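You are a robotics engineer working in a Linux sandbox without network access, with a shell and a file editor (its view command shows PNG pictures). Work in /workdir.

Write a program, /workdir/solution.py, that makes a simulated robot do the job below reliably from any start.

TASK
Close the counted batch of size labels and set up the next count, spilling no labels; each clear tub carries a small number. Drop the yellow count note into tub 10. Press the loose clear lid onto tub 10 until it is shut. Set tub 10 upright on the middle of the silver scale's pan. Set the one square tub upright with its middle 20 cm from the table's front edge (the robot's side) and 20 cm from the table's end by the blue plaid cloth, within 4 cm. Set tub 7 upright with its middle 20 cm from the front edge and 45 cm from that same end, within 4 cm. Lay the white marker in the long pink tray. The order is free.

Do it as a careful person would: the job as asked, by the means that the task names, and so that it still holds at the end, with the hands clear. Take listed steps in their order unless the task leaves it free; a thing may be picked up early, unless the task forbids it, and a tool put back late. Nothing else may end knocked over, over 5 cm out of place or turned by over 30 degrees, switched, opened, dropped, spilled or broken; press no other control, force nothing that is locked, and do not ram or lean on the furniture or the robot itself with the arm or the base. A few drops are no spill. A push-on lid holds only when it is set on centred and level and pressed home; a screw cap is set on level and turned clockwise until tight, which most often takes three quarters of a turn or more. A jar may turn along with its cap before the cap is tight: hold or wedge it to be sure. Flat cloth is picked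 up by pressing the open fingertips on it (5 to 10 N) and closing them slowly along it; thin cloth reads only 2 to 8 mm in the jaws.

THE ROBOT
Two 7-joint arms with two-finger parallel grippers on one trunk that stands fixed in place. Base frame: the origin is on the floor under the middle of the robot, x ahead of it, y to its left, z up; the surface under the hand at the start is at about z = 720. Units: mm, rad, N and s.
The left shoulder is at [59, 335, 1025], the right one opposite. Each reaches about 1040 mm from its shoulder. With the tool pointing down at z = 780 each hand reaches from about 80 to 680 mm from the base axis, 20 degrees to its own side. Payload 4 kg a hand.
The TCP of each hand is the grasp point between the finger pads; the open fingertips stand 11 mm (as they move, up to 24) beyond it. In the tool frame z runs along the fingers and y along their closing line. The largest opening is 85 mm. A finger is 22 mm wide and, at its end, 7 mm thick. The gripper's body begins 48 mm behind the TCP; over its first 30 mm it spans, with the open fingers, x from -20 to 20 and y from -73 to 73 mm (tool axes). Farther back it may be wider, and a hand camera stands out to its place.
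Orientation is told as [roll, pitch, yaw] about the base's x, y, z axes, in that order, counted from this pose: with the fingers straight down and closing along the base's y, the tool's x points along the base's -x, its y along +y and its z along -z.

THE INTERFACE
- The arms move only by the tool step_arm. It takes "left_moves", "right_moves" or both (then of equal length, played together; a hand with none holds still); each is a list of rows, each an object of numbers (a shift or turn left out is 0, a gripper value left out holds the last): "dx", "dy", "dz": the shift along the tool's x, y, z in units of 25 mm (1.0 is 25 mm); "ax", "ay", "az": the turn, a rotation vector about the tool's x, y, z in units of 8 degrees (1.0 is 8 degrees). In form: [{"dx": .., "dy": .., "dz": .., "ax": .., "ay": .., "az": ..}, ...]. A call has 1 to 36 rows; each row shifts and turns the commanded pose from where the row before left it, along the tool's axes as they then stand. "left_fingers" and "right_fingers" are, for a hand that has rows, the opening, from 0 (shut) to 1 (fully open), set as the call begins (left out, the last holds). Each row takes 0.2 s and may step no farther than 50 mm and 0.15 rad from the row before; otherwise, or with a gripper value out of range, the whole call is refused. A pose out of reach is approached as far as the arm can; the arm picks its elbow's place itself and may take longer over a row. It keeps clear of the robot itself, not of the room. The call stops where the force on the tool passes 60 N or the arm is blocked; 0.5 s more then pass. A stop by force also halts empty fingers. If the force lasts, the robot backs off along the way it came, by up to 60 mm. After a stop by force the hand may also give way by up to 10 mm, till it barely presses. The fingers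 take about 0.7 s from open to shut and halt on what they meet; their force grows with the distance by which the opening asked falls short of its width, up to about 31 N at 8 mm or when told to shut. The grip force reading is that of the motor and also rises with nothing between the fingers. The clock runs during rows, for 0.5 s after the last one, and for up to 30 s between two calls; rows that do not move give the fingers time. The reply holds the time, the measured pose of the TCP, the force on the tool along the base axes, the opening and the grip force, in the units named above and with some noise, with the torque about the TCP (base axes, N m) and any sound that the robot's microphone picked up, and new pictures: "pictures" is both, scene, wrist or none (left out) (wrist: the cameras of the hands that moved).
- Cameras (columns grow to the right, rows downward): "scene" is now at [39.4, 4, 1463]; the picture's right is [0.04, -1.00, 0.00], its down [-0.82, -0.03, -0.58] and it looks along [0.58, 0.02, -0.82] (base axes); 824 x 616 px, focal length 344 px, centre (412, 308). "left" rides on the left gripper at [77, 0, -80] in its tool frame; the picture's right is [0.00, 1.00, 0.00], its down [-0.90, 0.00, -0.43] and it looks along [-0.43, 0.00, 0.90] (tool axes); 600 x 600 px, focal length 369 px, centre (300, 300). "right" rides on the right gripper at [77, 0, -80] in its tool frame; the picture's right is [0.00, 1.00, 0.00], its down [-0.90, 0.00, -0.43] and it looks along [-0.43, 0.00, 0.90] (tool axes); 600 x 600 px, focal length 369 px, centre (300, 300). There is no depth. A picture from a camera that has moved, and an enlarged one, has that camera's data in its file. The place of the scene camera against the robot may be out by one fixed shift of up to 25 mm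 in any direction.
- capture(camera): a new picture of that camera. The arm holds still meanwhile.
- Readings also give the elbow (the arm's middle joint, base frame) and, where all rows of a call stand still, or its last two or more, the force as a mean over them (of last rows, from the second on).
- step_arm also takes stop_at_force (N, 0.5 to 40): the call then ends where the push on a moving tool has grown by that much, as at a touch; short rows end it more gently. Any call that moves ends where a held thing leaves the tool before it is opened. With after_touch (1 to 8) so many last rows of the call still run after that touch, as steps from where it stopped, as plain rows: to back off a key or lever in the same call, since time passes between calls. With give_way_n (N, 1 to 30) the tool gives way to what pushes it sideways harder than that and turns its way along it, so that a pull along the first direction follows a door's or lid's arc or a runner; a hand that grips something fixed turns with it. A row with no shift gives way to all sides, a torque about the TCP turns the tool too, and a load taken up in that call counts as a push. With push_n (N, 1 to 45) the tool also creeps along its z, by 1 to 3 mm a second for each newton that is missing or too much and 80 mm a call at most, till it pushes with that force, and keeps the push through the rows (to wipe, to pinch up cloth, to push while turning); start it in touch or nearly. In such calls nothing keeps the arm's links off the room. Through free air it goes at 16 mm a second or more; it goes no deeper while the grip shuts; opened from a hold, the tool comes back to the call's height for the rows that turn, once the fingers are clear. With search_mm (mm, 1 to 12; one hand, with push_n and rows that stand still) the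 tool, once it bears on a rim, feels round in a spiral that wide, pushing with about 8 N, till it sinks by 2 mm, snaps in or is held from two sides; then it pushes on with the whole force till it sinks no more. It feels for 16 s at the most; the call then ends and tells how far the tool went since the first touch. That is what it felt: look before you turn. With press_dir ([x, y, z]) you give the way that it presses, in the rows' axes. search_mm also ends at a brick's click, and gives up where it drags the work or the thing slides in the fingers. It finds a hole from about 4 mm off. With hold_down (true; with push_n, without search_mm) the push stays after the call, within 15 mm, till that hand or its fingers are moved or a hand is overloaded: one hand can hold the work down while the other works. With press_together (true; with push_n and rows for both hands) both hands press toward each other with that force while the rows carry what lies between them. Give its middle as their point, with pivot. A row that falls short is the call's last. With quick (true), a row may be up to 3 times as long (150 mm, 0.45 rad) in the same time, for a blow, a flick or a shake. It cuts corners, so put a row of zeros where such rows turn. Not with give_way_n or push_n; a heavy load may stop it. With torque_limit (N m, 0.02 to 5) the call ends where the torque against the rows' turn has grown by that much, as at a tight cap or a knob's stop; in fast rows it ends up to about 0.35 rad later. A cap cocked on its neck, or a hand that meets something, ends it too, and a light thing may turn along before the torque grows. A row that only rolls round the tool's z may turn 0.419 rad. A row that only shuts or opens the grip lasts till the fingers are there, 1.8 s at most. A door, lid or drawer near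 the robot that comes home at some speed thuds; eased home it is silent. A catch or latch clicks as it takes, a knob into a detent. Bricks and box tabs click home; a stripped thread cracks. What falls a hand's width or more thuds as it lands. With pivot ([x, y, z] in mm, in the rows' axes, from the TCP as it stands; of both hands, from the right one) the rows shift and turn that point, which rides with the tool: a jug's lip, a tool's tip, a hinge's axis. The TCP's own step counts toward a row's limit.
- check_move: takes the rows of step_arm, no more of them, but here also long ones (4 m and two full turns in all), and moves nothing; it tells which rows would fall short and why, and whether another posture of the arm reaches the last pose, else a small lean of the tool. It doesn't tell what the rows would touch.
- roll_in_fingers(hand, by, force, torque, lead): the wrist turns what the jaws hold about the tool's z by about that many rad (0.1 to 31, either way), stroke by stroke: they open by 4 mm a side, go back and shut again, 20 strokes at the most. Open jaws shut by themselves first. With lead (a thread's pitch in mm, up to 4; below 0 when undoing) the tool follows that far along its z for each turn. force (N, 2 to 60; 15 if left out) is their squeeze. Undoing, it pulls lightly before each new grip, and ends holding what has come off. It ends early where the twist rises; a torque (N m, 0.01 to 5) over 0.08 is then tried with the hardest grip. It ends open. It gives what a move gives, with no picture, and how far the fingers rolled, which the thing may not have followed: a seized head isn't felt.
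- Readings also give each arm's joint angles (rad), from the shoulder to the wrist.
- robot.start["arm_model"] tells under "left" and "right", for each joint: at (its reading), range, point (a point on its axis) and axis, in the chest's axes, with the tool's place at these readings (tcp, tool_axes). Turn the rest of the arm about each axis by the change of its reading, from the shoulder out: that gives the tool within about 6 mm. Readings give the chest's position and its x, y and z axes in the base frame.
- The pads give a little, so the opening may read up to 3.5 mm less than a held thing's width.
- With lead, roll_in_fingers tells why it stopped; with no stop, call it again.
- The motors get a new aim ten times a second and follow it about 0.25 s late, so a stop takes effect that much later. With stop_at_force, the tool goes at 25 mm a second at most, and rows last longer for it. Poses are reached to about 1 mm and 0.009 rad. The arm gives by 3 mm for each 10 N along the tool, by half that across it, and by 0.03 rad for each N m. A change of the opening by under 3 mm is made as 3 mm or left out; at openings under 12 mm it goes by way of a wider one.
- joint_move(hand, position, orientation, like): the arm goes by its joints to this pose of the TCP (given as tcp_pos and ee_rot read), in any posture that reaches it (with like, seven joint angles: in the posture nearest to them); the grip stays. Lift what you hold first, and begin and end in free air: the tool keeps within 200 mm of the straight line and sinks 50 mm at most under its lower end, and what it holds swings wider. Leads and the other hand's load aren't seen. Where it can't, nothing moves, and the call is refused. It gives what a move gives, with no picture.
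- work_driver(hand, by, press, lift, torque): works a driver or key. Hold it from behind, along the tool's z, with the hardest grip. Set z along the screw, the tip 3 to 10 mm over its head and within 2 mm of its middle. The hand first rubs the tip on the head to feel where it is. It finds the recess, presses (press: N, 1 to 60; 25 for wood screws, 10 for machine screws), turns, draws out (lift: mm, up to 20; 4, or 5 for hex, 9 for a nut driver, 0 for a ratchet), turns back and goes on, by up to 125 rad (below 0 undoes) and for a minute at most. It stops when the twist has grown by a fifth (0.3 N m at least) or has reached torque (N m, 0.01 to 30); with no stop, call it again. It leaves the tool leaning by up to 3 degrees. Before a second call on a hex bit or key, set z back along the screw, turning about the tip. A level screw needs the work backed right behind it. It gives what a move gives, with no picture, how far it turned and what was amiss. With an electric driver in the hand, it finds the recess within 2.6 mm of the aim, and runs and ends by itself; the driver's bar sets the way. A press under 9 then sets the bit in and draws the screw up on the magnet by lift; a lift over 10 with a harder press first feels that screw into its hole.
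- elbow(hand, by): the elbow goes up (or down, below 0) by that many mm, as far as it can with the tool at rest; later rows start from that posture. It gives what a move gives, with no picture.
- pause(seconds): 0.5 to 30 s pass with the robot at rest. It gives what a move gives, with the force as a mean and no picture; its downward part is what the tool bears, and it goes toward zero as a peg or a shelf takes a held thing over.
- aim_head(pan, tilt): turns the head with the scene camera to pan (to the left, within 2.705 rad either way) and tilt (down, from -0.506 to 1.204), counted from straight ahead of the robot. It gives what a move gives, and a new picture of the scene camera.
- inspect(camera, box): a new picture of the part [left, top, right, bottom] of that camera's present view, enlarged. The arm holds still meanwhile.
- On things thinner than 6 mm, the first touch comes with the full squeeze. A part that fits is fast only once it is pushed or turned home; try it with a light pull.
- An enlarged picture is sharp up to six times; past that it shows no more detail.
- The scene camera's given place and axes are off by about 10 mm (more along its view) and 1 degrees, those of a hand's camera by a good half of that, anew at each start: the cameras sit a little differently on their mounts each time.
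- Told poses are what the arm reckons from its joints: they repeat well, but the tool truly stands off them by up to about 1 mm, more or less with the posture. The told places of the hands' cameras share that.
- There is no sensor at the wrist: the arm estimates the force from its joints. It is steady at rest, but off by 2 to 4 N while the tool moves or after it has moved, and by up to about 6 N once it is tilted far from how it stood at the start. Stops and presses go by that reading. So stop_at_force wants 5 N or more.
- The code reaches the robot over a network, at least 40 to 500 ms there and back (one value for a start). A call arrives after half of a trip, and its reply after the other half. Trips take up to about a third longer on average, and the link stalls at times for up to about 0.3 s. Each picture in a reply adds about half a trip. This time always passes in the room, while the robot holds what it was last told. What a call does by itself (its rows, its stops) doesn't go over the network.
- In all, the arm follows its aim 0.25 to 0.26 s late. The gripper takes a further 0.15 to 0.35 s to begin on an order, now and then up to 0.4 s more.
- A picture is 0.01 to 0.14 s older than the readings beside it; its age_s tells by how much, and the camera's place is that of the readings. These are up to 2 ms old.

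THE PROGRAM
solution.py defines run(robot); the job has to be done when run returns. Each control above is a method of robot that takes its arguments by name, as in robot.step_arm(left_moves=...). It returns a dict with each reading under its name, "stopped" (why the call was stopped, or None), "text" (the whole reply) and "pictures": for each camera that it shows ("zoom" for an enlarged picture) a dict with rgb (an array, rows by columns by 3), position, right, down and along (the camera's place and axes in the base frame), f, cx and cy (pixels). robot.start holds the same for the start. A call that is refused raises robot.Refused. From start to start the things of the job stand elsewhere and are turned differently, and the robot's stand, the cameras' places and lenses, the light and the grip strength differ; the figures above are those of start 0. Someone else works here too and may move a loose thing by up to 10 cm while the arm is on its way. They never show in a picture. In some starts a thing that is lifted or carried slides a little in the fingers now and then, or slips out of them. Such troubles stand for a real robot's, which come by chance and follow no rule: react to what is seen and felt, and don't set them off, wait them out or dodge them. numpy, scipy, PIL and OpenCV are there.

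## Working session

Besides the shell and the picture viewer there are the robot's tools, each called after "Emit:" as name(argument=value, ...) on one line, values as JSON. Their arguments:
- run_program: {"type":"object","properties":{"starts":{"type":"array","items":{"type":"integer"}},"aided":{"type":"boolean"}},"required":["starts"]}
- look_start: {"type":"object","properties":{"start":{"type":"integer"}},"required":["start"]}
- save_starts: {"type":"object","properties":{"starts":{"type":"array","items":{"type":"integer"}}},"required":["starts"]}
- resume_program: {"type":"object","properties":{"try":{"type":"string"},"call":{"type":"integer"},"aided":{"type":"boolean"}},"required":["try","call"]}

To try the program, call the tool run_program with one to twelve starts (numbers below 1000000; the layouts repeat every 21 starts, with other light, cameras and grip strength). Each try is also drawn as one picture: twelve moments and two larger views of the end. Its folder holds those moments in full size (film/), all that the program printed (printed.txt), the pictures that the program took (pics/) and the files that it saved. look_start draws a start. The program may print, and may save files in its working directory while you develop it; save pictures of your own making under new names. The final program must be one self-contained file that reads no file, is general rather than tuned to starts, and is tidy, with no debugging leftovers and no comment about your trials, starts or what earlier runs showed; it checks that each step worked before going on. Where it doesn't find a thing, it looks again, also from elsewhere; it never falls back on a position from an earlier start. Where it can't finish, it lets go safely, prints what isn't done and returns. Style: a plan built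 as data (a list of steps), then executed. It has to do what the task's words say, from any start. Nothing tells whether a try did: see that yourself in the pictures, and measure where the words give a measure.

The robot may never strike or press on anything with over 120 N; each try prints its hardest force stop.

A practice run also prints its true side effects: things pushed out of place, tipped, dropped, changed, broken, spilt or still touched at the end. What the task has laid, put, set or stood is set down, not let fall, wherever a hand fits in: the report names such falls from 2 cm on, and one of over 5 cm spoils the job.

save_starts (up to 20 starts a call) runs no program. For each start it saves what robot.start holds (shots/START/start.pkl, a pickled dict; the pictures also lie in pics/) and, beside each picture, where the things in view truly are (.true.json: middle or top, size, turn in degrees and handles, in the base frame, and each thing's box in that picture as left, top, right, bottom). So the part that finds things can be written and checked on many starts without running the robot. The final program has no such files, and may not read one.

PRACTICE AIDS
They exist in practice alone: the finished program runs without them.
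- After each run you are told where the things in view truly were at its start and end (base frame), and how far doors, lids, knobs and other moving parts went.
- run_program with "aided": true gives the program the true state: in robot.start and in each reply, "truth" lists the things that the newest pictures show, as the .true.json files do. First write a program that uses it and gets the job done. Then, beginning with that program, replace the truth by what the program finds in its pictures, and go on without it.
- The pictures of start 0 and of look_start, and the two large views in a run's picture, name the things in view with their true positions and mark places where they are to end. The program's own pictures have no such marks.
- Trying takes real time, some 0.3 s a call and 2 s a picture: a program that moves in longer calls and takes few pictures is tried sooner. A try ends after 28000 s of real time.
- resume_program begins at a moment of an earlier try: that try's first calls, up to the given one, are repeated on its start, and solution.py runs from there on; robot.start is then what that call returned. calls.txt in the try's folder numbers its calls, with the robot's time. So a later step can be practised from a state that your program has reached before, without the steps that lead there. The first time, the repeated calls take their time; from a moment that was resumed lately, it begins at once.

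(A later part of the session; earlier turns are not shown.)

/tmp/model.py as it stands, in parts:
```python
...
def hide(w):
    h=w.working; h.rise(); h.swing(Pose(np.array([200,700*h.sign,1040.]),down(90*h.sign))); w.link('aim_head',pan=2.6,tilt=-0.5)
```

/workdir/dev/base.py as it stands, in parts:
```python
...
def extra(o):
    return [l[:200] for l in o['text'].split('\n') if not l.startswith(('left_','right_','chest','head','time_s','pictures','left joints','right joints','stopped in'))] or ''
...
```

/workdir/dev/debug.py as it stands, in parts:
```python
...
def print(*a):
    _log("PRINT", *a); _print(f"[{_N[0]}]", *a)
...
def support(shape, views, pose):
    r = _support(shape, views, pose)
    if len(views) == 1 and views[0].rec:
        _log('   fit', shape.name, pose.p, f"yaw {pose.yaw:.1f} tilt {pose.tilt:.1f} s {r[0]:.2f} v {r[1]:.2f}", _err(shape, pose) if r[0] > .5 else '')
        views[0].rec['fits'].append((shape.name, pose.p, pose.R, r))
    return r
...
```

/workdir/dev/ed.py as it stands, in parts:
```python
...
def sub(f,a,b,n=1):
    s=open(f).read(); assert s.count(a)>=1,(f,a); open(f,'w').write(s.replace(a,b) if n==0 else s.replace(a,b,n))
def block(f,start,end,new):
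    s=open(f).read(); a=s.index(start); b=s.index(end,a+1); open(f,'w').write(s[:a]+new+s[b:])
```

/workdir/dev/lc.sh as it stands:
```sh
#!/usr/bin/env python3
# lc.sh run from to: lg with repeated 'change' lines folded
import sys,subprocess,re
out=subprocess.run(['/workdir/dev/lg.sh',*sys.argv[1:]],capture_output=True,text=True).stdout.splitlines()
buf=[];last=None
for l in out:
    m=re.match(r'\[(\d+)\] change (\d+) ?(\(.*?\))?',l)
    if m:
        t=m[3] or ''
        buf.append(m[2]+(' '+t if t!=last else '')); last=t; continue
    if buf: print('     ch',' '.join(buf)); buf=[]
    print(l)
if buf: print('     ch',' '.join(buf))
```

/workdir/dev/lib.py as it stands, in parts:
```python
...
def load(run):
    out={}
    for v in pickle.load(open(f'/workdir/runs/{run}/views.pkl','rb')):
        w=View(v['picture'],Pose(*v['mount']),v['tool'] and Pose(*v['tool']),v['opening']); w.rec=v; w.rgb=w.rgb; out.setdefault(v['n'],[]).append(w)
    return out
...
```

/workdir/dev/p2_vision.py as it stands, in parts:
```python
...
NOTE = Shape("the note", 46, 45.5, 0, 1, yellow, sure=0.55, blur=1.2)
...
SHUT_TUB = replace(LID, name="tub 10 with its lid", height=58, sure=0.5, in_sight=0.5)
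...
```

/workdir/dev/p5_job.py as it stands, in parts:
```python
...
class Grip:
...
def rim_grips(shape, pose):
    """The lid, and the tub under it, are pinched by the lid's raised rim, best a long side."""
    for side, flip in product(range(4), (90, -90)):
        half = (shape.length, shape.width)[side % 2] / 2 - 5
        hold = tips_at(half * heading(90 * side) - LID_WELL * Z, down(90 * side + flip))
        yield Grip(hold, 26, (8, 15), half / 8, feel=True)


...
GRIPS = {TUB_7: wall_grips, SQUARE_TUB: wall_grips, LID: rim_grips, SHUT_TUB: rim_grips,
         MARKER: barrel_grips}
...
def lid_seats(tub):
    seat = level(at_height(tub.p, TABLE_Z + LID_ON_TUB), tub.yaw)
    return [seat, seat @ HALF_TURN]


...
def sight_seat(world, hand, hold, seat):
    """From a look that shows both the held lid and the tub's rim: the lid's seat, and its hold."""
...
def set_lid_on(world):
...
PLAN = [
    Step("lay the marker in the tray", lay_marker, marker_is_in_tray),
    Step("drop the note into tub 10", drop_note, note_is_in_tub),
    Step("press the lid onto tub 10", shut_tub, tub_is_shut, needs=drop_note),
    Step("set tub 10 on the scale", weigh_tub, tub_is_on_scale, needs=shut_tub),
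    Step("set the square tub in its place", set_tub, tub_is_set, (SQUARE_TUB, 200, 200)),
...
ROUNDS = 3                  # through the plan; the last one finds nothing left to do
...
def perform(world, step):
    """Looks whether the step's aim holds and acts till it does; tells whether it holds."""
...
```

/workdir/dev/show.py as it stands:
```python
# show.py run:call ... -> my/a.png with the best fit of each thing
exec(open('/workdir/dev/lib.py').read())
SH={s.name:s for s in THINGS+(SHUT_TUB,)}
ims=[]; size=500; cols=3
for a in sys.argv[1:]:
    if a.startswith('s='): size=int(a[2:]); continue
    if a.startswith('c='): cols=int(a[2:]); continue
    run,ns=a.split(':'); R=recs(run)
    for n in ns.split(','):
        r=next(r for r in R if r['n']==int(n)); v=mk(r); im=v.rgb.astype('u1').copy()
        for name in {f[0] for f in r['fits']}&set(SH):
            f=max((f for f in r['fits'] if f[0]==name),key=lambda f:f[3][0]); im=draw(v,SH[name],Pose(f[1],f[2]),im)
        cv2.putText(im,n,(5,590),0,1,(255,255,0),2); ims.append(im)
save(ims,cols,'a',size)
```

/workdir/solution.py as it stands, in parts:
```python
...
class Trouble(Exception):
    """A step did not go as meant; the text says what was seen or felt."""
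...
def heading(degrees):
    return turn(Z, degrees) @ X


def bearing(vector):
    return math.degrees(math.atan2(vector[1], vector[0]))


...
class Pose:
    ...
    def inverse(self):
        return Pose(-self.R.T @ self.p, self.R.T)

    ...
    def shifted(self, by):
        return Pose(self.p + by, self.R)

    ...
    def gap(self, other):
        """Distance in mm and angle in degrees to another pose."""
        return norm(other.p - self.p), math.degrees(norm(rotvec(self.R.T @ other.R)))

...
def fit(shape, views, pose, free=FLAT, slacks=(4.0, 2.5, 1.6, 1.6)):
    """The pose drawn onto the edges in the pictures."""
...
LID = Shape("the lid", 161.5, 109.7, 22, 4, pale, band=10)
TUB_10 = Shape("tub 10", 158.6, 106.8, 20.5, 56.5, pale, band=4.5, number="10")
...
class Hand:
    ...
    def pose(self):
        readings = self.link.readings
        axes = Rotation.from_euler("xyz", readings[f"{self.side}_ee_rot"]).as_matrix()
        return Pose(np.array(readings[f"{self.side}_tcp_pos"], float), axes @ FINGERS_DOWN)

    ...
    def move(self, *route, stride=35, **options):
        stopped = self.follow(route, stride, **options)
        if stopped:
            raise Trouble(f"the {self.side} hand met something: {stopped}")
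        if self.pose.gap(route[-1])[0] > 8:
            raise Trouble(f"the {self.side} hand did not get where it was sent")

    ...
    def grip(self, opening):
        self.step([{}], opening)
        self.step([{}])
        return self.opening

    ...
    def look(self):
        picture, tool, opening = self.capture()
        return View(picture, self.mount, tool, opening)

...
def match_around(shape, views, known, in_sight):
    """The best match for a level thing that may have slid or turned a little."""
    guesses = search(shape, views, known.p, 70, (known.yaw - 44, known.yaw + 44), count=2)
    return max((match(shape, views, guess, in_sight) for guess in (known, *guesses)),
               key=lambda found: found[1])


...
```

View /workdir/my/a.png

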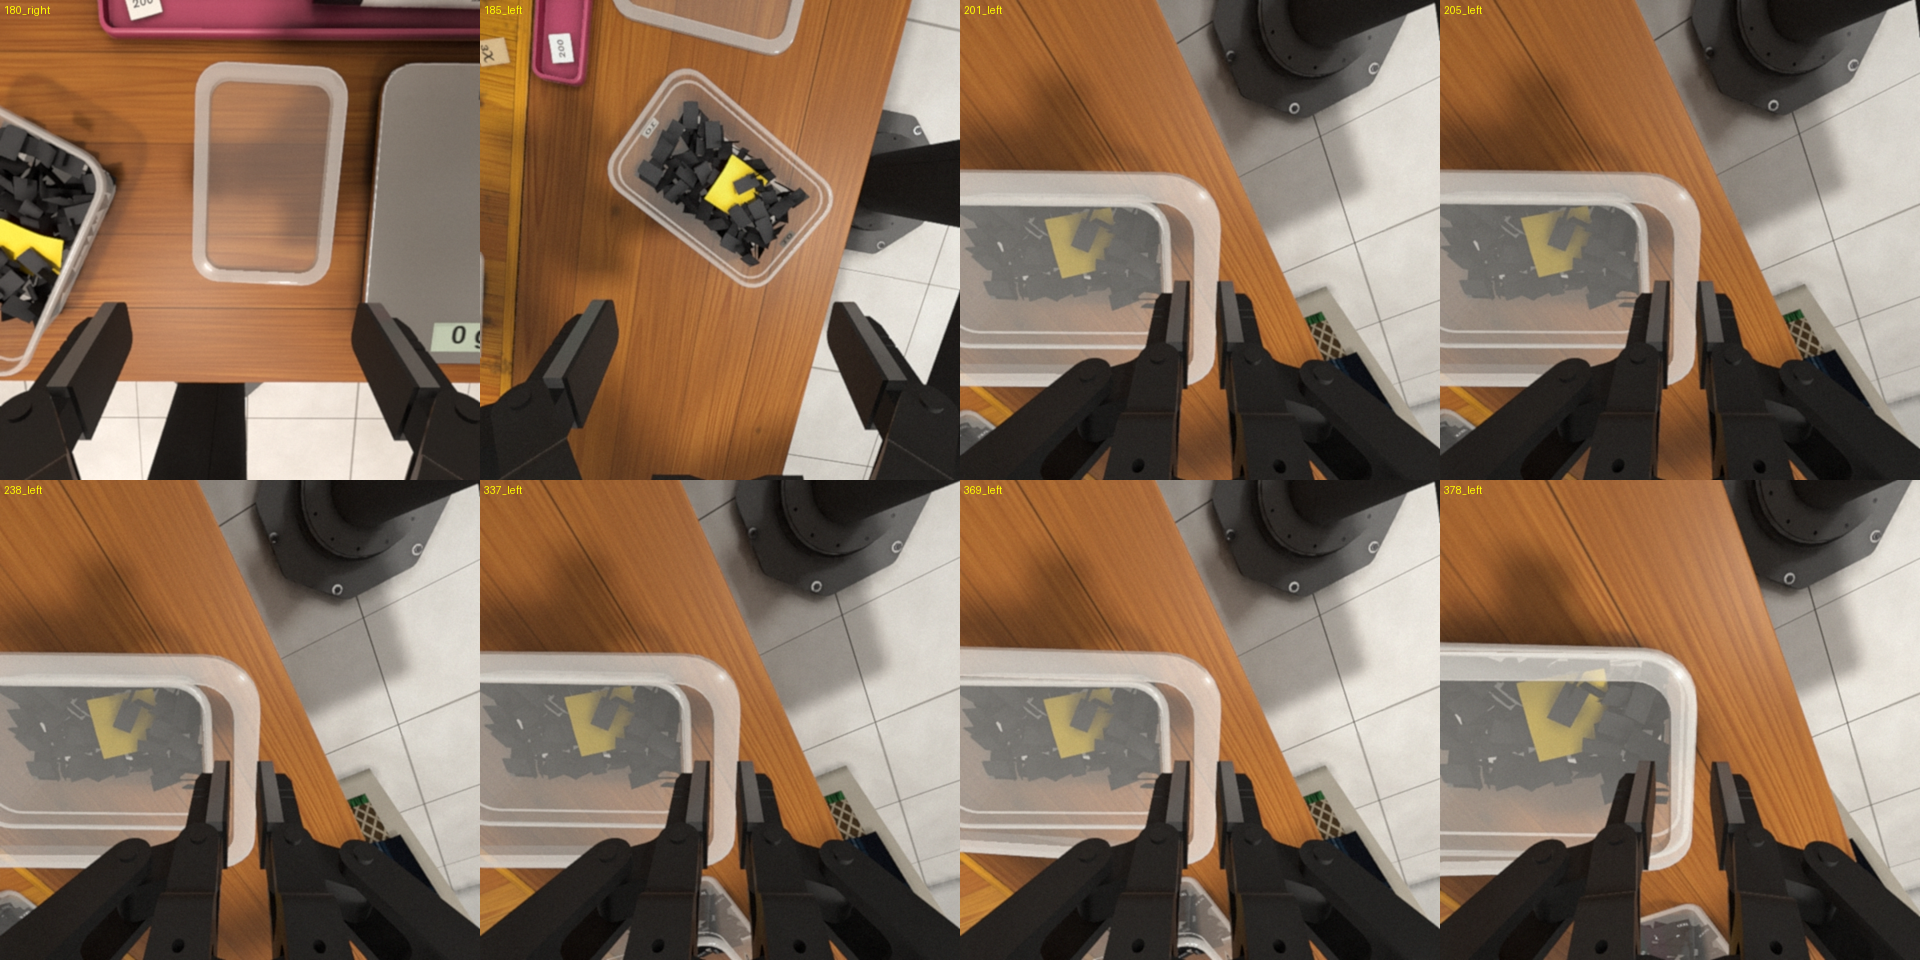

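```bash
cd /workdir && cat > /tmp/e.py <<'EOF'
exec(open('/workdir/dev/ed.py').read())
block(p5,'def sight_seat(','def set_lid_on(','''def sight_seat(world, hand, hold, seat):
    """From a look that shows both the held lid and the tub's rim: the lid's seat, and its hold.

    The lid is held up and aside, so that the tub's rim shows through its clear middle."""
    by_long_side = abs(hold.p[1]) > abs(hold.p[0])
    aside = (23 if by_long_side else 35) * hold.R[:, 0] + 22 * heading(bearing(hold.p))
    for height in (45, 50, 55):
        hand.move(seat @ hold.shifted(aside + height * Z), stride=15)
        views = [hand.look()]
        lid = fit(LID, views, hand.pose @ hold.inverse())
        tub, share = match_around(TUB_10, views, world.where[TUB_10], in_sight=0.45)
        if support(LID, views, lid)[0] < 0.6:
            raise Trouble("the lid has shifted in the fingers")
        if share > 0.6:
            world.where[TUB_10] = tub
            expected, seat = seat, min(lid_seats(tub), key=lambda pose: pose.gap(lid)[1])
            if max(np.divide(seat.gap(expected), (8, 5))) < 1:
                return seat, lid.inverse() @ hand.pose
    raise Trouble("tub 10 does not show under the lid where it was")


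''')
EOF
cat dev/ed.py; python3 /tmp/e.py; grep -n "def sight_seat" -A24 dev/p5_job.py | tail -8
cat > dev/xw.sh <<'EOF'
#!/bin/sh
# xw.sh layout [extra.py]: whole debug program, for resume from any try
cd /workdir; python3 - $1 > /tmp/model.py <<'PY'
import pickle,sys,numpy as np
s=pickle.load(open(f'shots/{sys.argv[1]}/start.pkl','rb'))
def L(x): return {k:L(v) for k,v in x.items()} if isinstance(x,dict) else np.asarray(x).tolist()
print("_MODEL =",L({k:s[k] for k in ('arm_model','chest position','chest axes')}))
print('''
_whole=_run
def _run(robot):
    robot.start.update(_MODEL)
    if 'left_tcp_pos' not in robot.start: robot.start.update(robot.pause(seconds=0.5))
    _whole(robot)
''')
PY
cat dev/p[0-9]_*.py dev/debug.py /tmp/model.py $2 > solution.py
EOF
chmod +x dev/xw.sh; cat > /tmp/x6.py <<'EOF'
del PLAN[3:]; del PLAN[0]; ROUNDS=1
_pc=plan_carry
def plan_carry(world,shape,goals):
    p=_pc(world,shape,goals); print('plan',shape.name,p.hand.side,p.grip.hold.p,p.grip.cost); return p
EOF
dev/xw.sh 19 /tmp/x6.py
```

```text
p1,p2,p3,p4,p5=[f'/workdir/dev/{x}.py' for x in ('p1_motion','p2_vision','p3_hand','p4_world','p5_job')]
def sub(f,a,b,n=1):
    s=open(f).read(); assert s.count(a)>=1,(f,a); open(f,'w').write(s.replace(a,b) if n==0 else s.replace(a,b,n))
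def block(f,start,end,new):
    s=open(f).read(); a=s.index(start); b=s.index(end,a+1); open(f,'w').write(s[:a]+new+s[b:])
332-                return seat, lid.inverse() @ hand.pose
333-    raise Trouble("tub 10 does not show under the lid where it was")
334-
335-
336-def set_lid_on(world):
337-    plan = plan_carry(world, LID, lid_seats(world.where[TUB_10]))
338-    hand = plan.hand
339-    seat, hold = sight_seat(world, hand, fetch(world, LID, plan), plan.goal)
```

Emit:
resume_program(try="089_start42019", call=151, aided=true)

```text
start 42019: the program ran to its end; ended at 531 s after 114 calls; force stops 0; side effects: none; picture: runs/090_start42019/film.png
truly, at the start (base frame, mm): count note middle [540.0, 310.0, 721.0], its own corners [[511.0, 323.0, 722.0], [526.0, 282.0, 722.0], [569.0, 297.0, 720.0], [554.0, 338.0, 720.0]], 100% lying open; number 10 tub middle [465.0, 86.0, 749.0], turned -118.0 degrees; kitchen scale pan top [488.0, -250.0, 738.0], turned -90.0 degrees; marker pen middle [734.0, 58.0, 727.0], turned -37.0 degrees; pen tray top [625.0, -185.0, 724.0], turned -90.0 degrees; number 7 tub middle [828.0, -34.0, 742.0], turned -101.0 degrees; square number 8 tub middle [750.0, 256.0, 756.0], turned -90.0 degrees; tub lid middle [500.0, -70.0, 723.0], turned -90.0 degrees; kitchen scale middle [470.0, -250.0, 729.0], turned -90.0 degrees; long pink tray middle [625.0, -185.0, 725.0], turned -90.0 degrees; count slip middle [626.0, -3.0, 724.0], its own corners [[615.0, 5.0, 725.0], [620.0, -16.0, 725.0], [638.0, -12.0, 725.0], [633.0, 10.0, 725.0]], 100% lying open; kitchen scale tare button middle [384.0, -305.0, 739.0], slid to -0.0 (shut 0.0, open 2.0); tape tag middle [683.0, 10.0, 721.0], turned -72.0 degrees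; xxxl size label middle [692.0, 232.0, 728.0], its own corners [[699.0, 244.0, 730.0], [686.0, 243.0, 725.0], [685.0, 220.0, 726.0], [698.0, 220.0, 733.0]], 100% lying open; xxxl size label middle [700.0, 264.0, 729.0], its own corners [[709.0, 274.0, 730.0], [695.0, 277.0, 729.0], [691.0, 253.0, 728.0], [704.0, 251.0, 730.0]], 100% lying open; xxxl size label middle [698.0, 293.0, 727.0], its own corners [[703.0, 306.0, 725.0], [689.0, 304.0, 725.0], [692.0, 280.0, 727.0], [706.0, 282.0, 728.0]], 100% lying open
truly, at the end (base frame, mm): count note middle [484.0, 94.0, 726.0], its own corners [[454.0, 85.0, 727.0], [493.0, 63.0, 725.0], [514.0, 103.0, 729.0], [476.0, 124.0, 730.0]], 100% lying open; number 10 tub middle [463.0, 86.0, 749.0], turned -118.0 degrees; kitchen scale pan top [488.0, -250.0, 738.0], turned -90.0 degrees; marker pen middle [624.0, -189.0, 731.0], turned -1.0 degrees; pen tray top [621.0, -185.0, 724.0], turned -90.0 degrees; number 7 tub middle [828.0, -34.0, 742.0], turned -101.0 degrees; square number 8 tub middle [750.0, 256.0, 756.0], turned -90.0 degrees; kitchen scale tare button middle [384.0, -305.0, 739.0], slid to -0.0 (shut 0.0, open 2.0); kitchen scale middle [470.0, -250.0, 729.0], turned -90.0 degrees
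truly, parts that move: kitchen scale tare button slides from 0 (shut) to 2 (open) mm: -0 at the start, -0 to -0 on the way, -0 at the end
[49] plan the lid left [-75.8   0.   21. ] 9.46875
[114] All steps are done.
calls 114 cpu 31
```

```bash
cd /workdir && dev/lc.sh 090_start42019 42 114 | cut -c1-170; grep "heard" runs/090_start42019/log.txt | cut -c1-200
```

```text
[42] joint l 0 [399.9 520.2 1039.8] [0 0 90] w 85.1 
[43] joint r 0 [493.3 -142.7 900] [0 15 -100] w 85.1 
[44] r 2 [492.6 -141.9 856.8] [0 15 -100] w 85.1 
[45] fit the lid [502.3 -90.2 724] yaw -2.4 s 1.00 v 1.00 ERR [-0.7 -1.2] -0.4 truez 723.0 
[46] r 3 [491.4 -154.2 900.2] [0 15 -100] w 85.1 
[47] joint r 0 [400.6 -520.6 1040.1] [0 0 -90] w 85.1 
[48] joint l 0 [454.3 139.3 909.3] [0 15 100] w 85.1 
[49] fit tub 10 [463.2 86.8 776.5] yaw -28.0 s 1.00 v 1.00 ERR [-0.8 -0.2] 0.0 truez 749.0 
[49] PRINT plan the lid left [-75.8 0 21] 9.46875
[50] joint l 0 [426.4 -87.5 900.2] [0 0 88] w 85.1 
[51] l 1 f0.31 [426.4 -87.3 900.4] [0 0 88] w 26.1 
[52] l 2 [426.6 -86.4 854.4] [0 0 88] w 26.1 
[53] fit the lid [502.4 -89.7 724] yaw -2.4 s 1.00 v 0.94 ERR [-0.6 -0.7] -0.4 truez 723.0 
[54] l 3 [426.3 -86.3 779.6] [0 0 88] w 26.1 
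[55] l 3 s8 [427.3 -86.6 751.9] [0 0 88] w 26.1 F [-1.5, 0.1, 0.2] 
[56] l 6 s5 [426.9 -87.8 745.2] [0 0 88] w 26.1 F [-1.5, 1.8, 0.5] TOUCH5
[57] l 1 [426.5 -87.6 746.1] [0 0 88] w 26.1 
[58] l 1 f0.18 [426.6 -87 745.8] [0 0 88] w 14.9 
[59] l 1 f0.0 [426.6 -87 745.9] [0 0 88] w 11.9 
[60] l 1 [426.6 -87 745.9] [0 0 88] w 11.9 
[61] l 11 [426.4 -88.4 827.6] [0 0 88] w 11.9 
[62] l 14 [396.1 121.6 826.5] [0 0 62] w 11.9 
[63] l 4 [359 100.5 846.9] [0 0 62] w 11.9 
[64] fit tub 10 [461.8 87.1 776.5] yaw -26.7 s 0.96 v 0.29 ERR [-2.2 0.1] 1.3 truez 749.0 
[64] fit the lid [423.9 65.7 824.9] yaw -28.1 tilt 0.1 s 1.00 v 0.22 ERR [-1.1 -0.3] -0.1 truez 824.0 tilt 1
[65] l 7 [396.5 120.2 809.9] [0 0 63] w 11.9 
[66] l 1 [396.1 120.4 811] [0 0 64] w 11.9 
[67] l 1 [395.6 120.3 811.4] [0 0 63] w 11.9 
[68] l 4 s5 [395.6 120 802.6] [0 0 63] w 11.9 F [-1.9, 0.6, 1.3] 
[69] l 1 f0.28 [396.9 120 802.5] [0 0 63] w 24.1 
[70] l 1 [396.9 120 802.5] [0 0 63] w 24.1 
[71] l 2 s5 [396.5 120.1 799] [0 0 63] w 24.1 F [-1.5, 0.6, 2.2] 
[72] l 1 [396.2 120.1 799.2] [0 0 63] w 24.1 
[73] l 1 [396.3 119.8 800.5] [0 0 63] w 24.1 
     ch 0 ([464.0, 87.0], -118.0) 0 0 0
[82] fit the lid [462.1 86.5 779] yaw -26.5 s 0.96 v 0.29 ERR [-0.9 -0.5] 0.5 truez 778.0 
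[83] l 4 [396.5 120.1 840.2] [0 0 63] w 24.1 
[84] l 3 [395.9 119.5 900] [0 0 63] w 24.1 
[85] joint l 0 [488.6 133.4 911.6] [0 15 60] w 24.1 
[86] l 1 f1.0 [488.7 133.5 911.6] [0 15 60] w 85.1 
[87] fit the lid [462.9 87.2 779] yaw -26.5 s 1.00 v 1.00 ERR [-0.1 0.2] 0.5 truez 778.0 
[88] l 1 f0.0 [488.7 133.5 911.6] [0 15 60] w 0.0 
[89] l 3 [463.3 87.9 910.1] [0 0 60] w 0.0 
[90] fit the lid [462.9 87 779] yaw -26.6 s 1.00 v 0.90 ERR [-0.1 0] 0.4 truez 778.0 
[91] l 3 [462.2 86.6 814.4] [0 0 60] w 0.0 
[92] l 1 s8 [463.1 87.4 806.7] [0 0 60] w 0.0 F [-2.5, 1.0, 1.7] 
[93] l 6 s5 [463.5 86.9 800] [0 0 60] w 0.0 F [-1.7, 1.1, 2.1] TOUCH6
[94] l 5 {'push_n': 15} [463.8 86.6 799.5] [-1 0 60] w 0.0 F [-3.1, 2.6, 14.3] 
[95] l 5 {'push_n': 30} [463.9 86.4 798.1] [-1 0 60] w 0.0 F [-6.6, 3.4, 30.9] ['heard: snap']
[96] l 5 {'push_n': 6} [463.8 86.7 798.7] [-1 0 60] w 0.0 F [-0.8, -1.3, 5.1] 
[97] l 1 [463.5 86.8 798.7] [0 0 60] w 0.0 
[98] l 1 [463 86.7 798.8] [0 0 60] w 0.0 
[99] l 1 [462.7 86.7 798.9] [0 0 60] w 0.0 
[100] l 1 [462.9 86.7 798.9] [0 0 60] w 0.0 
[101] l 1 [463 86.7 800] [0 0 60] w 0.0 
     ch 0 ([463.0, 86.0], -118.0) 0 0 0
[110] fit the lid [462.6 85.2 779] yaw -27.0 s 0.82 v 0.65 ERR [-0.4 -0.8] -0.0 truez 777.0 
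[111] l 4 [463.2 87.5 840.7] [0 0 60] w 0.0 
[111] ===== take the hands away
[112] l 3 [462.2 87.6 899.5] [0 0 60] w 0.0 
[113] joint l 0 [399.8 520.1 1040] [0 0 90] w 0.0 
[114] l 1 f1.0 [400 520 1039.8] [0 0 90] w 85.1 
[114] PRINT All steps are done.
[95] t498 step_ l 5 {'push_n': 30} [463.9  86.4 798.1] [-1. -0. 60.] w 0.0 F [-6.6, 3.4, 30.9] ['heard: snap']
```

```bash
cd /workdir && python3 dev/show.py 090_start42019:64 087_start21005:$(grep "fit tub 10 " runs/087_start21005/log.txt | awk -F'[][]' '{print $2}' | tail -1) s=600 c=2; for r in runs/087_* runs/080_*; do grep -A1 "fit tub 10 \[" $r/log.txt | grep -B1 "fit the lid" | grep "tub 10" | cut -c1-100; done
```

```text
[145]    fit tub 10 [488.7  63.8 776.5] yaw -75.6 tilt 0.0 s 0.81 v 0.55 
[157]    fit tub 10 [508.6  15.  776.5] yaw -78.4 tilt 0.0 s 0.82 v 0.51 
[158]    fit tub 10 [524.1 -25.2 776.5] yaw -1.0 tilt 0.0 s 0.80 v 0.63 
[155]    fit tub 10 [471.4  63.1 776.5] yaw 8.3 tilt 0.0 s 0.78 v 0.47 
[154]    fit tub 10 [511.6  11.8 776.5] yaw -64.2 tilt 0.0 s 0.77 v 0.45 
[146]    fit tub 10 [460.3 100.9 776.5] yaw 2.6 tilt 0.0 s 0.79 v 0.50 
[159]    fit tub 10 [313.7  70.4 776.5] yaw 2.9 tilt 0.0 s 0.80 v 0.53 
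[152]    fit tub 10 [440.5  40.1 776.5] yaw 23.5 tilt 0.0 s 0.79 v 0.50 
[154]    fit tub 10 [463.4 -54.6 776.5] yaw -105.4 tilt 0.0 s 0.72 v 0.50 
[143]    fit tub 10 [443.1 119.5 776.5] yaw 85.7 tilt 0.0 s 0.76 v 0.53 
[142]    fit tub 10 [513.9 103.5 776.5] yaw 2.9 tilt 0.0 s 0.75 v 0.65 
[173]    fit tub 10 [480.8  71.4 776.5] yaw 12.8 tilt 0.0 s 0.81 v 0.55 
```

View /workdir/my/a.png

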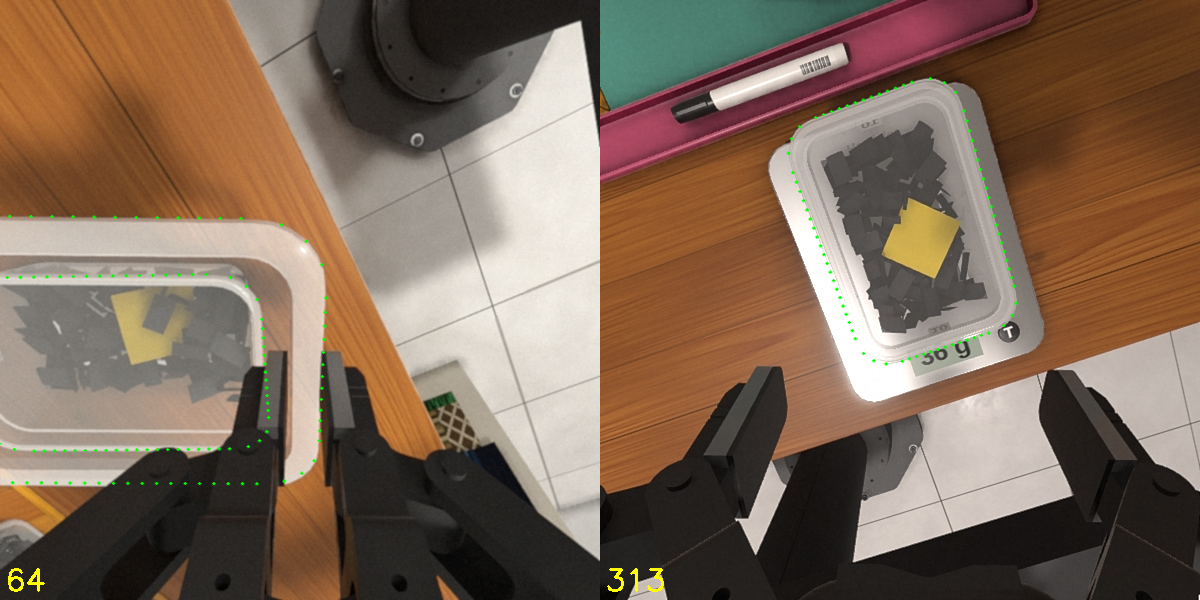

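```bash
cd /workdir && cat > /tmp/e.py <<'EOF'
exec(open('/workdir/dev/ed.py').read())
sub(p5,'''    aside = (23 if by_long_side else 35) * hold.R[:, 0] + 22 * heading(bearing(hold.p))
''','''    ahead, in_sight = (23, 0.45) if by_long_side else (35, 0.25)
    aside = ahead * hold.R[:, 0] + 22 * heading(bearing(hold.p))
''')
sub(p5,'''world.where[TUB_10], in_sight=0.45)
        if support(LID''','''world.where[TUB_10], in_sight)
        if support(LID''')
EOF
python3 /tmp/e.py; cat > /tmp/x7.py <<'EOF'
def short_grips(shape,pose):
    return [g for g in rim_grips(shape,pose) if abs(g.hold.p[0])>abs(g.hold.p[1])]
GRIPS[LID]=GRIPS[SHUT_TUB]=short_grips
_pc=plan_carry
def plan_carry(world,shape,goals):
    p=_pc(world,shape,goals); print('plan',shape.name,p.hand.side,p.grip.hold.p,p.grip.cost); return p
def exp(w):
    w.note_dropped=True; del w.where[NOTE]; w.working=w.hands[0]
    w.known_at[TUB_10]=w.where[TUB_10].p
    print(perform(w,PLAN[2])); print(perform(w,PLAN[3])); hide(w)
EOF
dev/xr.sh /tmp/x7.py 087_start21001
```

```text
(no output)
```

Emit:
resume_program(try="087_start21001", call=123, aided=true)

```text
start 21001: the program ran to its end; ended at 788 s after 327 calls; force stops 0; side effects: none; picture: runs/091_start21001/film.png
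truly, at the start (base frame, mm): count note middle [540.0, 310.0, 721.0], its own corners [[511.0, 323.0, 722.0], [526.0, 282.0, 722.0], [569.0, 297.0, 720.0], [554.0, 338.0, 720.0]], 100% lying open; number 10 tub middle [482.0, 89.0, 749.0], turned 14.0 degrees; kitchen scale pan top [488.0, -250.0, 738.0], turned -90.0 degrees; marker pen middle [734.0, 58.0, 727.0], turned -37.0 degrees; pen tray top [625.0, -185.0, 724.0], turned -90.0 degrees; number 7 tub middle [828.0, -34.0, 742.0], turned -101.0 degrees; work table top [715.0, -300.0, 720.0], turned -90.0 degrees; square number 8 tub middle [750.0, 256.0, 756.0], turned -90.0 degrees; kitchen scale middle [470.0, -250.0, 729.0], turned -90.0 degrees; tub lid middle [500.0, -70.0, 723.0], turned -90.0 degrees; long pink tray middle [625.0, -185.0, 725.0], turned -90.0 degrees; kitchen scale tare button middle [384.0, -305.0, 739.0], slid to -0.0 (shut 0.0, open 2.0); count slip middle [626.0, -3.0, 724.0], its own corners [[615.0, 5.0, 725.0], [620.0, -16.0, 725.0], [638.0, -12.0, 725.0], [633.0, 10.0, 725.0]], 100% lying open; xxxl size label middle [692.0, 232.0, 728.0], its own corners [[699.0, 244.0, 730.0], [686.0, 243.0, 725.0], [685.0, 220.0, 726.0], [698.0, 220.0, 733.0]], 100% lying open; xxxl size label middle [700.0, 264.0, 729.0], its own corners [[709.0, 274.0, 730.0], [695.0, 277.0, 729.0], [691.0, 253.0, 728.0], [704.0, 251.0, 730.0]], 100% lying open; xxxl size label middle [698.0, 224.0, 729.0], its own corners [[694.0, 237.0, 727.0], [707.0, 235.0, 731.0], [703.0, 211.0, 731.0], [690.0, 213.0, 728.0]], 100% lying open
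truly, at the end (base frame, mm): count note middle [490.0, 85.0, 735.0], its own corners [[469.0, 103.0, 750.0], [472.0, 60.0, 743.0], [513.0, 66.0, 724.0], [509.0, 110.0, 732.0]], 99% lying open; number 10 tub middle [481.0, 91.0, 749.0], turned 15.0 degrees; square number 8 tub middle [750.0, 256.0, 756.0], turned -90.0 degrees
truly, parts that move: kitchen scale tare button slides from 0 (shut) to 2 (open) mm: -0 at the start, -0 to -0 on the way, -0 at the end
[6] plan the lid left [-75.8   0.   21. ] 9.46875
[72] press the lid onto tub 10: the lid did not snap
[78] plan the lid left [-75.8   0.   21. ] 9.46875
[144] press the lid onto tub 10: the lid did not snap
[150] plan the lid left [-75.8   0.   21. ] 9.46875
[211] press the lid onto tub 10: the lid did not snap
[217] plan the lid left [-75.8   0.   21. ] 9.46875
[282] press the lid onto tub 10: the lid did not snap
[285] False
[325] set tub 10 on the scale: tub 10 with its lid is not to be seen
[325] False
calls 327 cpu 12
```

```bash
cd /workdir && dev/lc.sh 091_start21001 5 72 | grep "fit\|TOUCH\|push\|s5" | cut -c1-170; python3 dev/show.py 091_start21001:$(grep "fit tub 10 " runs/091_start21001/log.txt | awk -F'[][]' '$2>12 && $2<30{print $2}' | tail -1),$(grep "fit the lid" runs/091_start21001/log.txt | awk -F'[][]' '$2>40 && $2<50{print $2}' | head -1) s=600 c=2
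```

```text
[6] fit tub 10 [482.5 88.7 776.5] yaw -75.6 s 0.99 v 1.00 ERR [0.5 -0.3] 0.4 truez 749.0 
[10] fit the lid [500 -70 724] yaw 0.0 s 1.00 v 0.92 ERR [0 -0] 0.0 truez 723.0 
[13] l 5 s5 [424.5 -70.5 745.4] [0 0 90] w 26.4 F [-0.5, 0.7, 1.7] TOUCH5
[21] fit tub 10 [478.5 88.5 776.5] yaw -75.5 s 0.95 v 0.24 ERR [-3.5 -0.5] 0.5 truez 749.0 
[21] fit the lid [441.8 102 823.3] yaw -75.5 tilt 0.3 s 1.00 v 0.22 ERR [-0.2 -0] -0.5 truez 822.0 
[26] l 4 s5 [460 160.9 803.5] [0 0 14] w 12.0 F [0.9, 0.2, 2.9] TOUCH4
[29] l 2 s5 [460.6 161.2 801.3] [0 0 14] w 24.0 F [-0.2, 1.0, 5.2] 
[42] fit the lid [479.1 88.3 779] yaw -75.4 s 0.97 v 0.37 ERR [0.1 0.3] -0.4 truez 779.0 tilt 3
[47] fit the lid [478.4 90 780.3] yaw -74.6 tilt 4.1 s 0.85 v 1.00 ERR [-0.6 2] 0.4 truez 779.0 tilt 3
[50] fit the lid [478.8 88.2 779] yaw -75.2 s 1.00 v 0.87 ERR [-0.2 0.2] -0.2 truez 779.0 tilt 3
[53] l 5 s5 [477.7 88 801.7] [0 0 20] w 0.0 F [0.4, 0.5, 2.8] TOUCH4
[54] l 5 {'push_n': 15} [478.1 87.7 801.2] [0 0 20] w 0.0 F [-2.1, 2.6, 15.6] 
[55] l 5 {'push_n': 30} [478.6 87.5 801] [-1 0 20] w 0.0 F [-3.5, 4.5, 30.5] 
[56] l 5 {'push_n': 38} [479.2 86.9 801.1] [-1 0 20] w 0.0 F [-4.9, 4.5, 37.7] 
[57] l 5 {'push_n': 6} [478.7 87.4 801.8] [0 0 20] w 0.0 F [1.4, -0.1, 6.0] 
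[71] fit the lid [479.3 88.6 779] yaw -75.3 s 0.77 v 0.62 ERR [0.3 0.6] -0.3 truez 779.0 tilt 3
```

View /workdir/my/a.png

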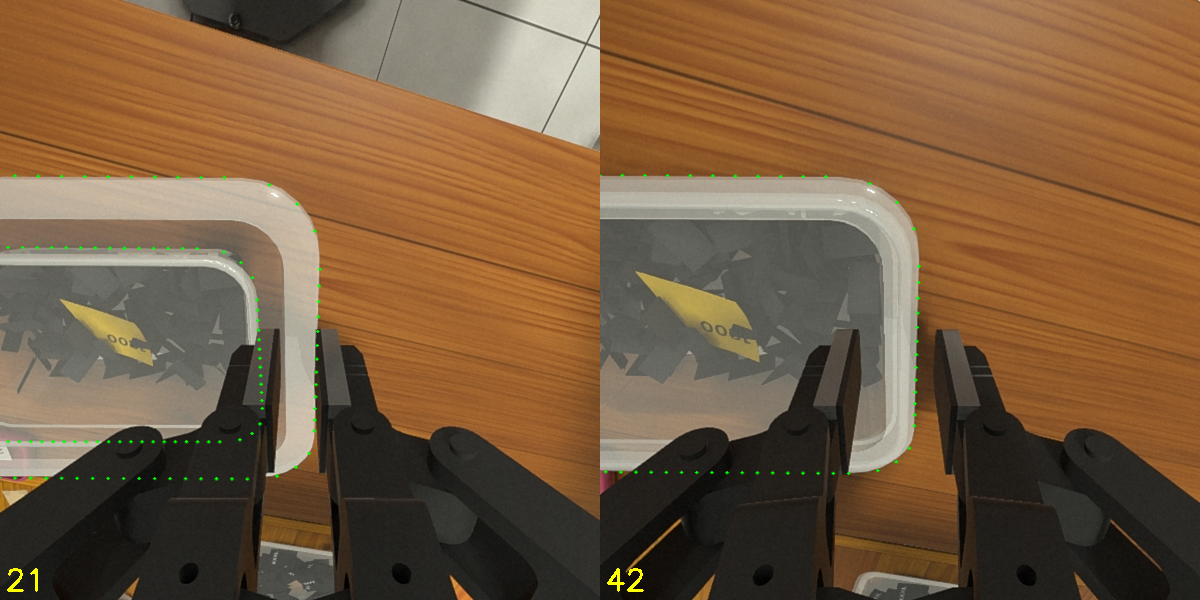

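```bash
cd /workdir && cat > /tmp/e.py <<'EOF'
exec(open('/workdir/dev/ed.py').read())
sub(p5,'''    ahead, in_sight = (23, 0.45) if by_long_side else (35, 0.25)
    aside = ahead * hold.R[:, 0] + 22 * heading(bearing(hold.p))
''','''    aside = (23 if by_long_side else -35) * hold.R[:, 0] + 22 * heading(bearing(hold.p))
''')
sub(p5,'''world.where[TUB_10], in_sight)
        if support(LID''','''world.where[TUB_10], in_sight=0.45)
        if support(LID''')
sub(p5,'''    The lid is held up and aside, so that the tub's rim shows through its clear middle."""''','''    The lid is held up and aside, so that its own rim does not cover the tub's."""''')
sub(p5,'''yield Grip(hold, 26, (8, 15), half / 8, feel=True)''','''yield Grip(hold, 26, (8, 15), half / 3, feel=True)''')
EOF
python3 /tmp/e.py; dev/xr.sh /tmp/x7.py 087_start21001
```

```text
(no output)
```

Emit:
resume_program(try="087_start21001", call=123, aided=true)

```text
start 21001: the program ran to its end; ended at 588 s after 164 calls; force stops 0; side effects: none; picture: runs/092_start21001/film.png
truly, at the start (base frame, mm): count note middle [540.0, 310.0, 721.0], its own corners [[511.0, 323.0, 722.0], [526.0, 282.0, 722.0], [569.0, 297.0, 720.0], [554.0, 338.0, 720.0]], 100% lying open; number 10 tub middle [482.0, 89.0, 749.0], turned 14.0 degrees; kitchen scale pan top [488.0, -250.0, 738.0], turned -90.0 degrees; marker pen middle [734.0, 58.0, 727.0], turned -37.0 degrees; pen tray top [625.0, -185.0, 724.0], turned -90.0 degrees; number 7 tub middle [828.0, -34.0, 742.0], turned -101.0 degrees; work table top [715.0, -300.0, 720.0], turned -90.0 degrees; square number 8 tub middle [750.0, 256.0, 756.0], turned -90.0 degrees; kitchen scale middle [470.0, -250.0, 729.0], turned -90.0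 degrees; tub lid middle [500.0, -70.0, 723.0], turned -90.0 degrees; long pink tray middle [625.0, -185.0, 725.0], turned -90.0 degrees; kitchen scale tare button middle [384.0, -305.0, 739.0], slid to -0.0 (shut 0.0, open 2.0); count slip middle [626.0, -3.0, 724.0], its own corners [[615.0, 5.0, 725.0], [620.0, -16.0, 725.0], [638.0, -12.0, 725.0], [633.0, 10.0, 725.0]], 100% lying open; xxxl size label middle [692.0, 232.0, 728.0], its own corners [[699.0, 244.0, 730.0], [686.0, 243.0, 725.0], [685.0, 220.0, 726.0], [698.0, 220.0, 733.0]], 100% lying open; xxxl size label middle [700.0, 264.0, 729.0], its own corners [[709.0, 274.0, 730.0], [695.0, 277.0, 729.0], [691.0, 253.0, 728.0], [704.0, 251.0, 730.0]], 100% lying open; xxxl size label middle [698.0, 224.0, 729.0], its own corners [[694.0, 237.0, 727.0], [707.0, 235.0, 731.0], [703.0, 211.0, 731.0], [690.0, 213.0, 728.0]], 100% lying open
truly, at the end (base frame, mm): count note middle [471.0, -185.0, 764.0], its own corners [[493.0, -180.0, 786.0], [494.0, -187.0, 742.0], [448.0, -187.0, 742.0], [449.0, -180.0, 786.0]], 18% lying open; number 10 tub middle [486.0, -251.0, 767.0], turned 0.0 degrees; square number 8 tub middle [750.0, 256.0, 756.0], turned -90.0 degrees
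truly, parts that move: kitchen scale tare button slides from 0 (shut) to 2 (open) mm: -0 at the start, -0 to -0 on the way, -0 at the end
[6] plan the lid left [-75.8   0.   21. ] 25.25
[68] True
[78] plan tub 10 with its lid right [75.8  0.  21. ] 25.25
[162] True
calls 164 cpu 4
```

```bash
cd /workdir && dev/lc.sh 092_start21001 5 162 | grep "fit\|TOUCH\|push\|s5" | cut -c1-150 | awk 'NR<12 || /with its|s5/'; grep "heard" runs/092_start21001/log.txt | cut -c1-40; python3 dev/show.py 092_start21001:$(grep "fit tub 10 \[" runs/092_start21001/log.txt | awk -F'[][]' '$2>12 && $2<30{print $2}' | tail -1) s=500 c=1
```

```text
[6] fit tub 10 [482.4 88.7 776.5] yaw -75.6 s 1.00 v 1.00 ERR [0.4 -0.3] 0.4 truez 749.0 
[10] fit the lid [500.1 -70.4 724] yaw -0.0 s 1.00 v 0.91 ERR [0.1 -0.4] -0.0 truez 723.0 
[13] l 5 s5 [424 -70.3 745.4] [0 0 90] w 26.4 F [-0.6, 0.4, 2.1] TOUCH5
[21] fit tub 10 [481.9 89.3 776.5] yaw -75.7 s 0.98 v 0.55 ERR [-0.1 0.3] 0.3 truez 749.0 
[21] fit the lid [510 119 824.2] yaw -75.4 tilt 0.1 s 1.00 v 0.22 ERR [0 -0] -0.4 truez 822.0 
[26] l 4 s5 [464.7 161.9 802] [0 0 14] w 12.0 F [1.1, 0.6, 1.5] 
[29] l 2 s5 [464.6 161.6 799.5] [0 0 14] w 24.0 F [1.8, 0.6, 3.9] 
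[41] fit the lid [482.3 89.3 779] yaw -75.4 s 1.00 v 0.31 ERR [0.3 0.3] -0.4 truez 778.0 
[46] fit the lid [482.1 89.5 779] yaw -75.3 s 1.00 v 1.00 ERR [0.1 0.5] -0.3 truez 778.0 
[49] fit the lid [482.4 88.8 779] yaw -75.4 s 1.00 v 0.88 ERR [0.4 -0.2] -0.4 truez 778.0 
[52] l 5 s5 [482.1 89.6 800.2] [0 0 20] w 0.0 F [0.6, -0.8, 2.6] ['heard: snap', "stopped in row 5 (left hand): the force on the tool changed by as mu
[78] fit tub 10 with its lid [482.1 89 778] yaw -75.4 s 1.00 v 1.00 ERR [0.1 -0] -0.4 truez 778.0 
[82] fit tub 10 with its lid [482 89.7 778] yaw -75.3 s 1.00 v 0.94 ERR [0 0.7] -0.3 truez 778.0 
[85] r 5 s5 [501.6 16.2 799.6] [0 0 -165] w 26.4 F [0.4, -1.1, 0.6] TOUCH4
[92] r 11 s5 [487.3 -325.6 818.8] [0 0 -180] w 12.0 F [0.1, -1.3, 0.4] 
[95] r 2 s5 [487.8 -326 817.9] [0 0 -180] w 24.0 F [-0.4, -0.8, 1.8] TOUCH2
[106] fit tub 10 with its lid [485.8 -252 795.5] yaw -89.8 s 0.89 v 0.24 ERR [-0.2 -1] 0.2 truez 796.0 
[116] fit tub 10 with its lid [485.5 -252.4 795.5] yaw -89.8 s 0.79 v 0.36 ERR [-0.5 -1.4] 0.2 truez 796.0 
[126] fit tub 10 with its lid [485.7 -252.9 795.5] yaw -89.9 s 0.85 v 0.35 ERR [-0.3 -1.9] 0.1 truez 796.0 
[136] fit tub 10 with its lid [488.3 -252.9 795.5] yaw -89.9 s 0.82 v 0.36 ERR [2.3 -1.9] 0.1 truez 796.0 
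[146] fit tub 10 with its lid [485.7 -252.4 795.5] yaw -90.6 s 0.93 v 0.36 ERR [-0.3 -1.4] -0.6 truez 796.0 
[156] fit tub 10 with its lid [485.6 -252.8 795.5] yaw -89.7 s 0.78 v 0.35 ERR [-0.4 -1.8] 0.3 truez 796.0 
[162] fit tub 10 with its lid [487 -251.5 797.8] yaw -89.5 tilt 0.5 s 0.79 v 0.92 ERR [1 -0.5] 0.5 truez 796.0 
[52] t358 step_ l 5 {'stop_at_force': 5}
```

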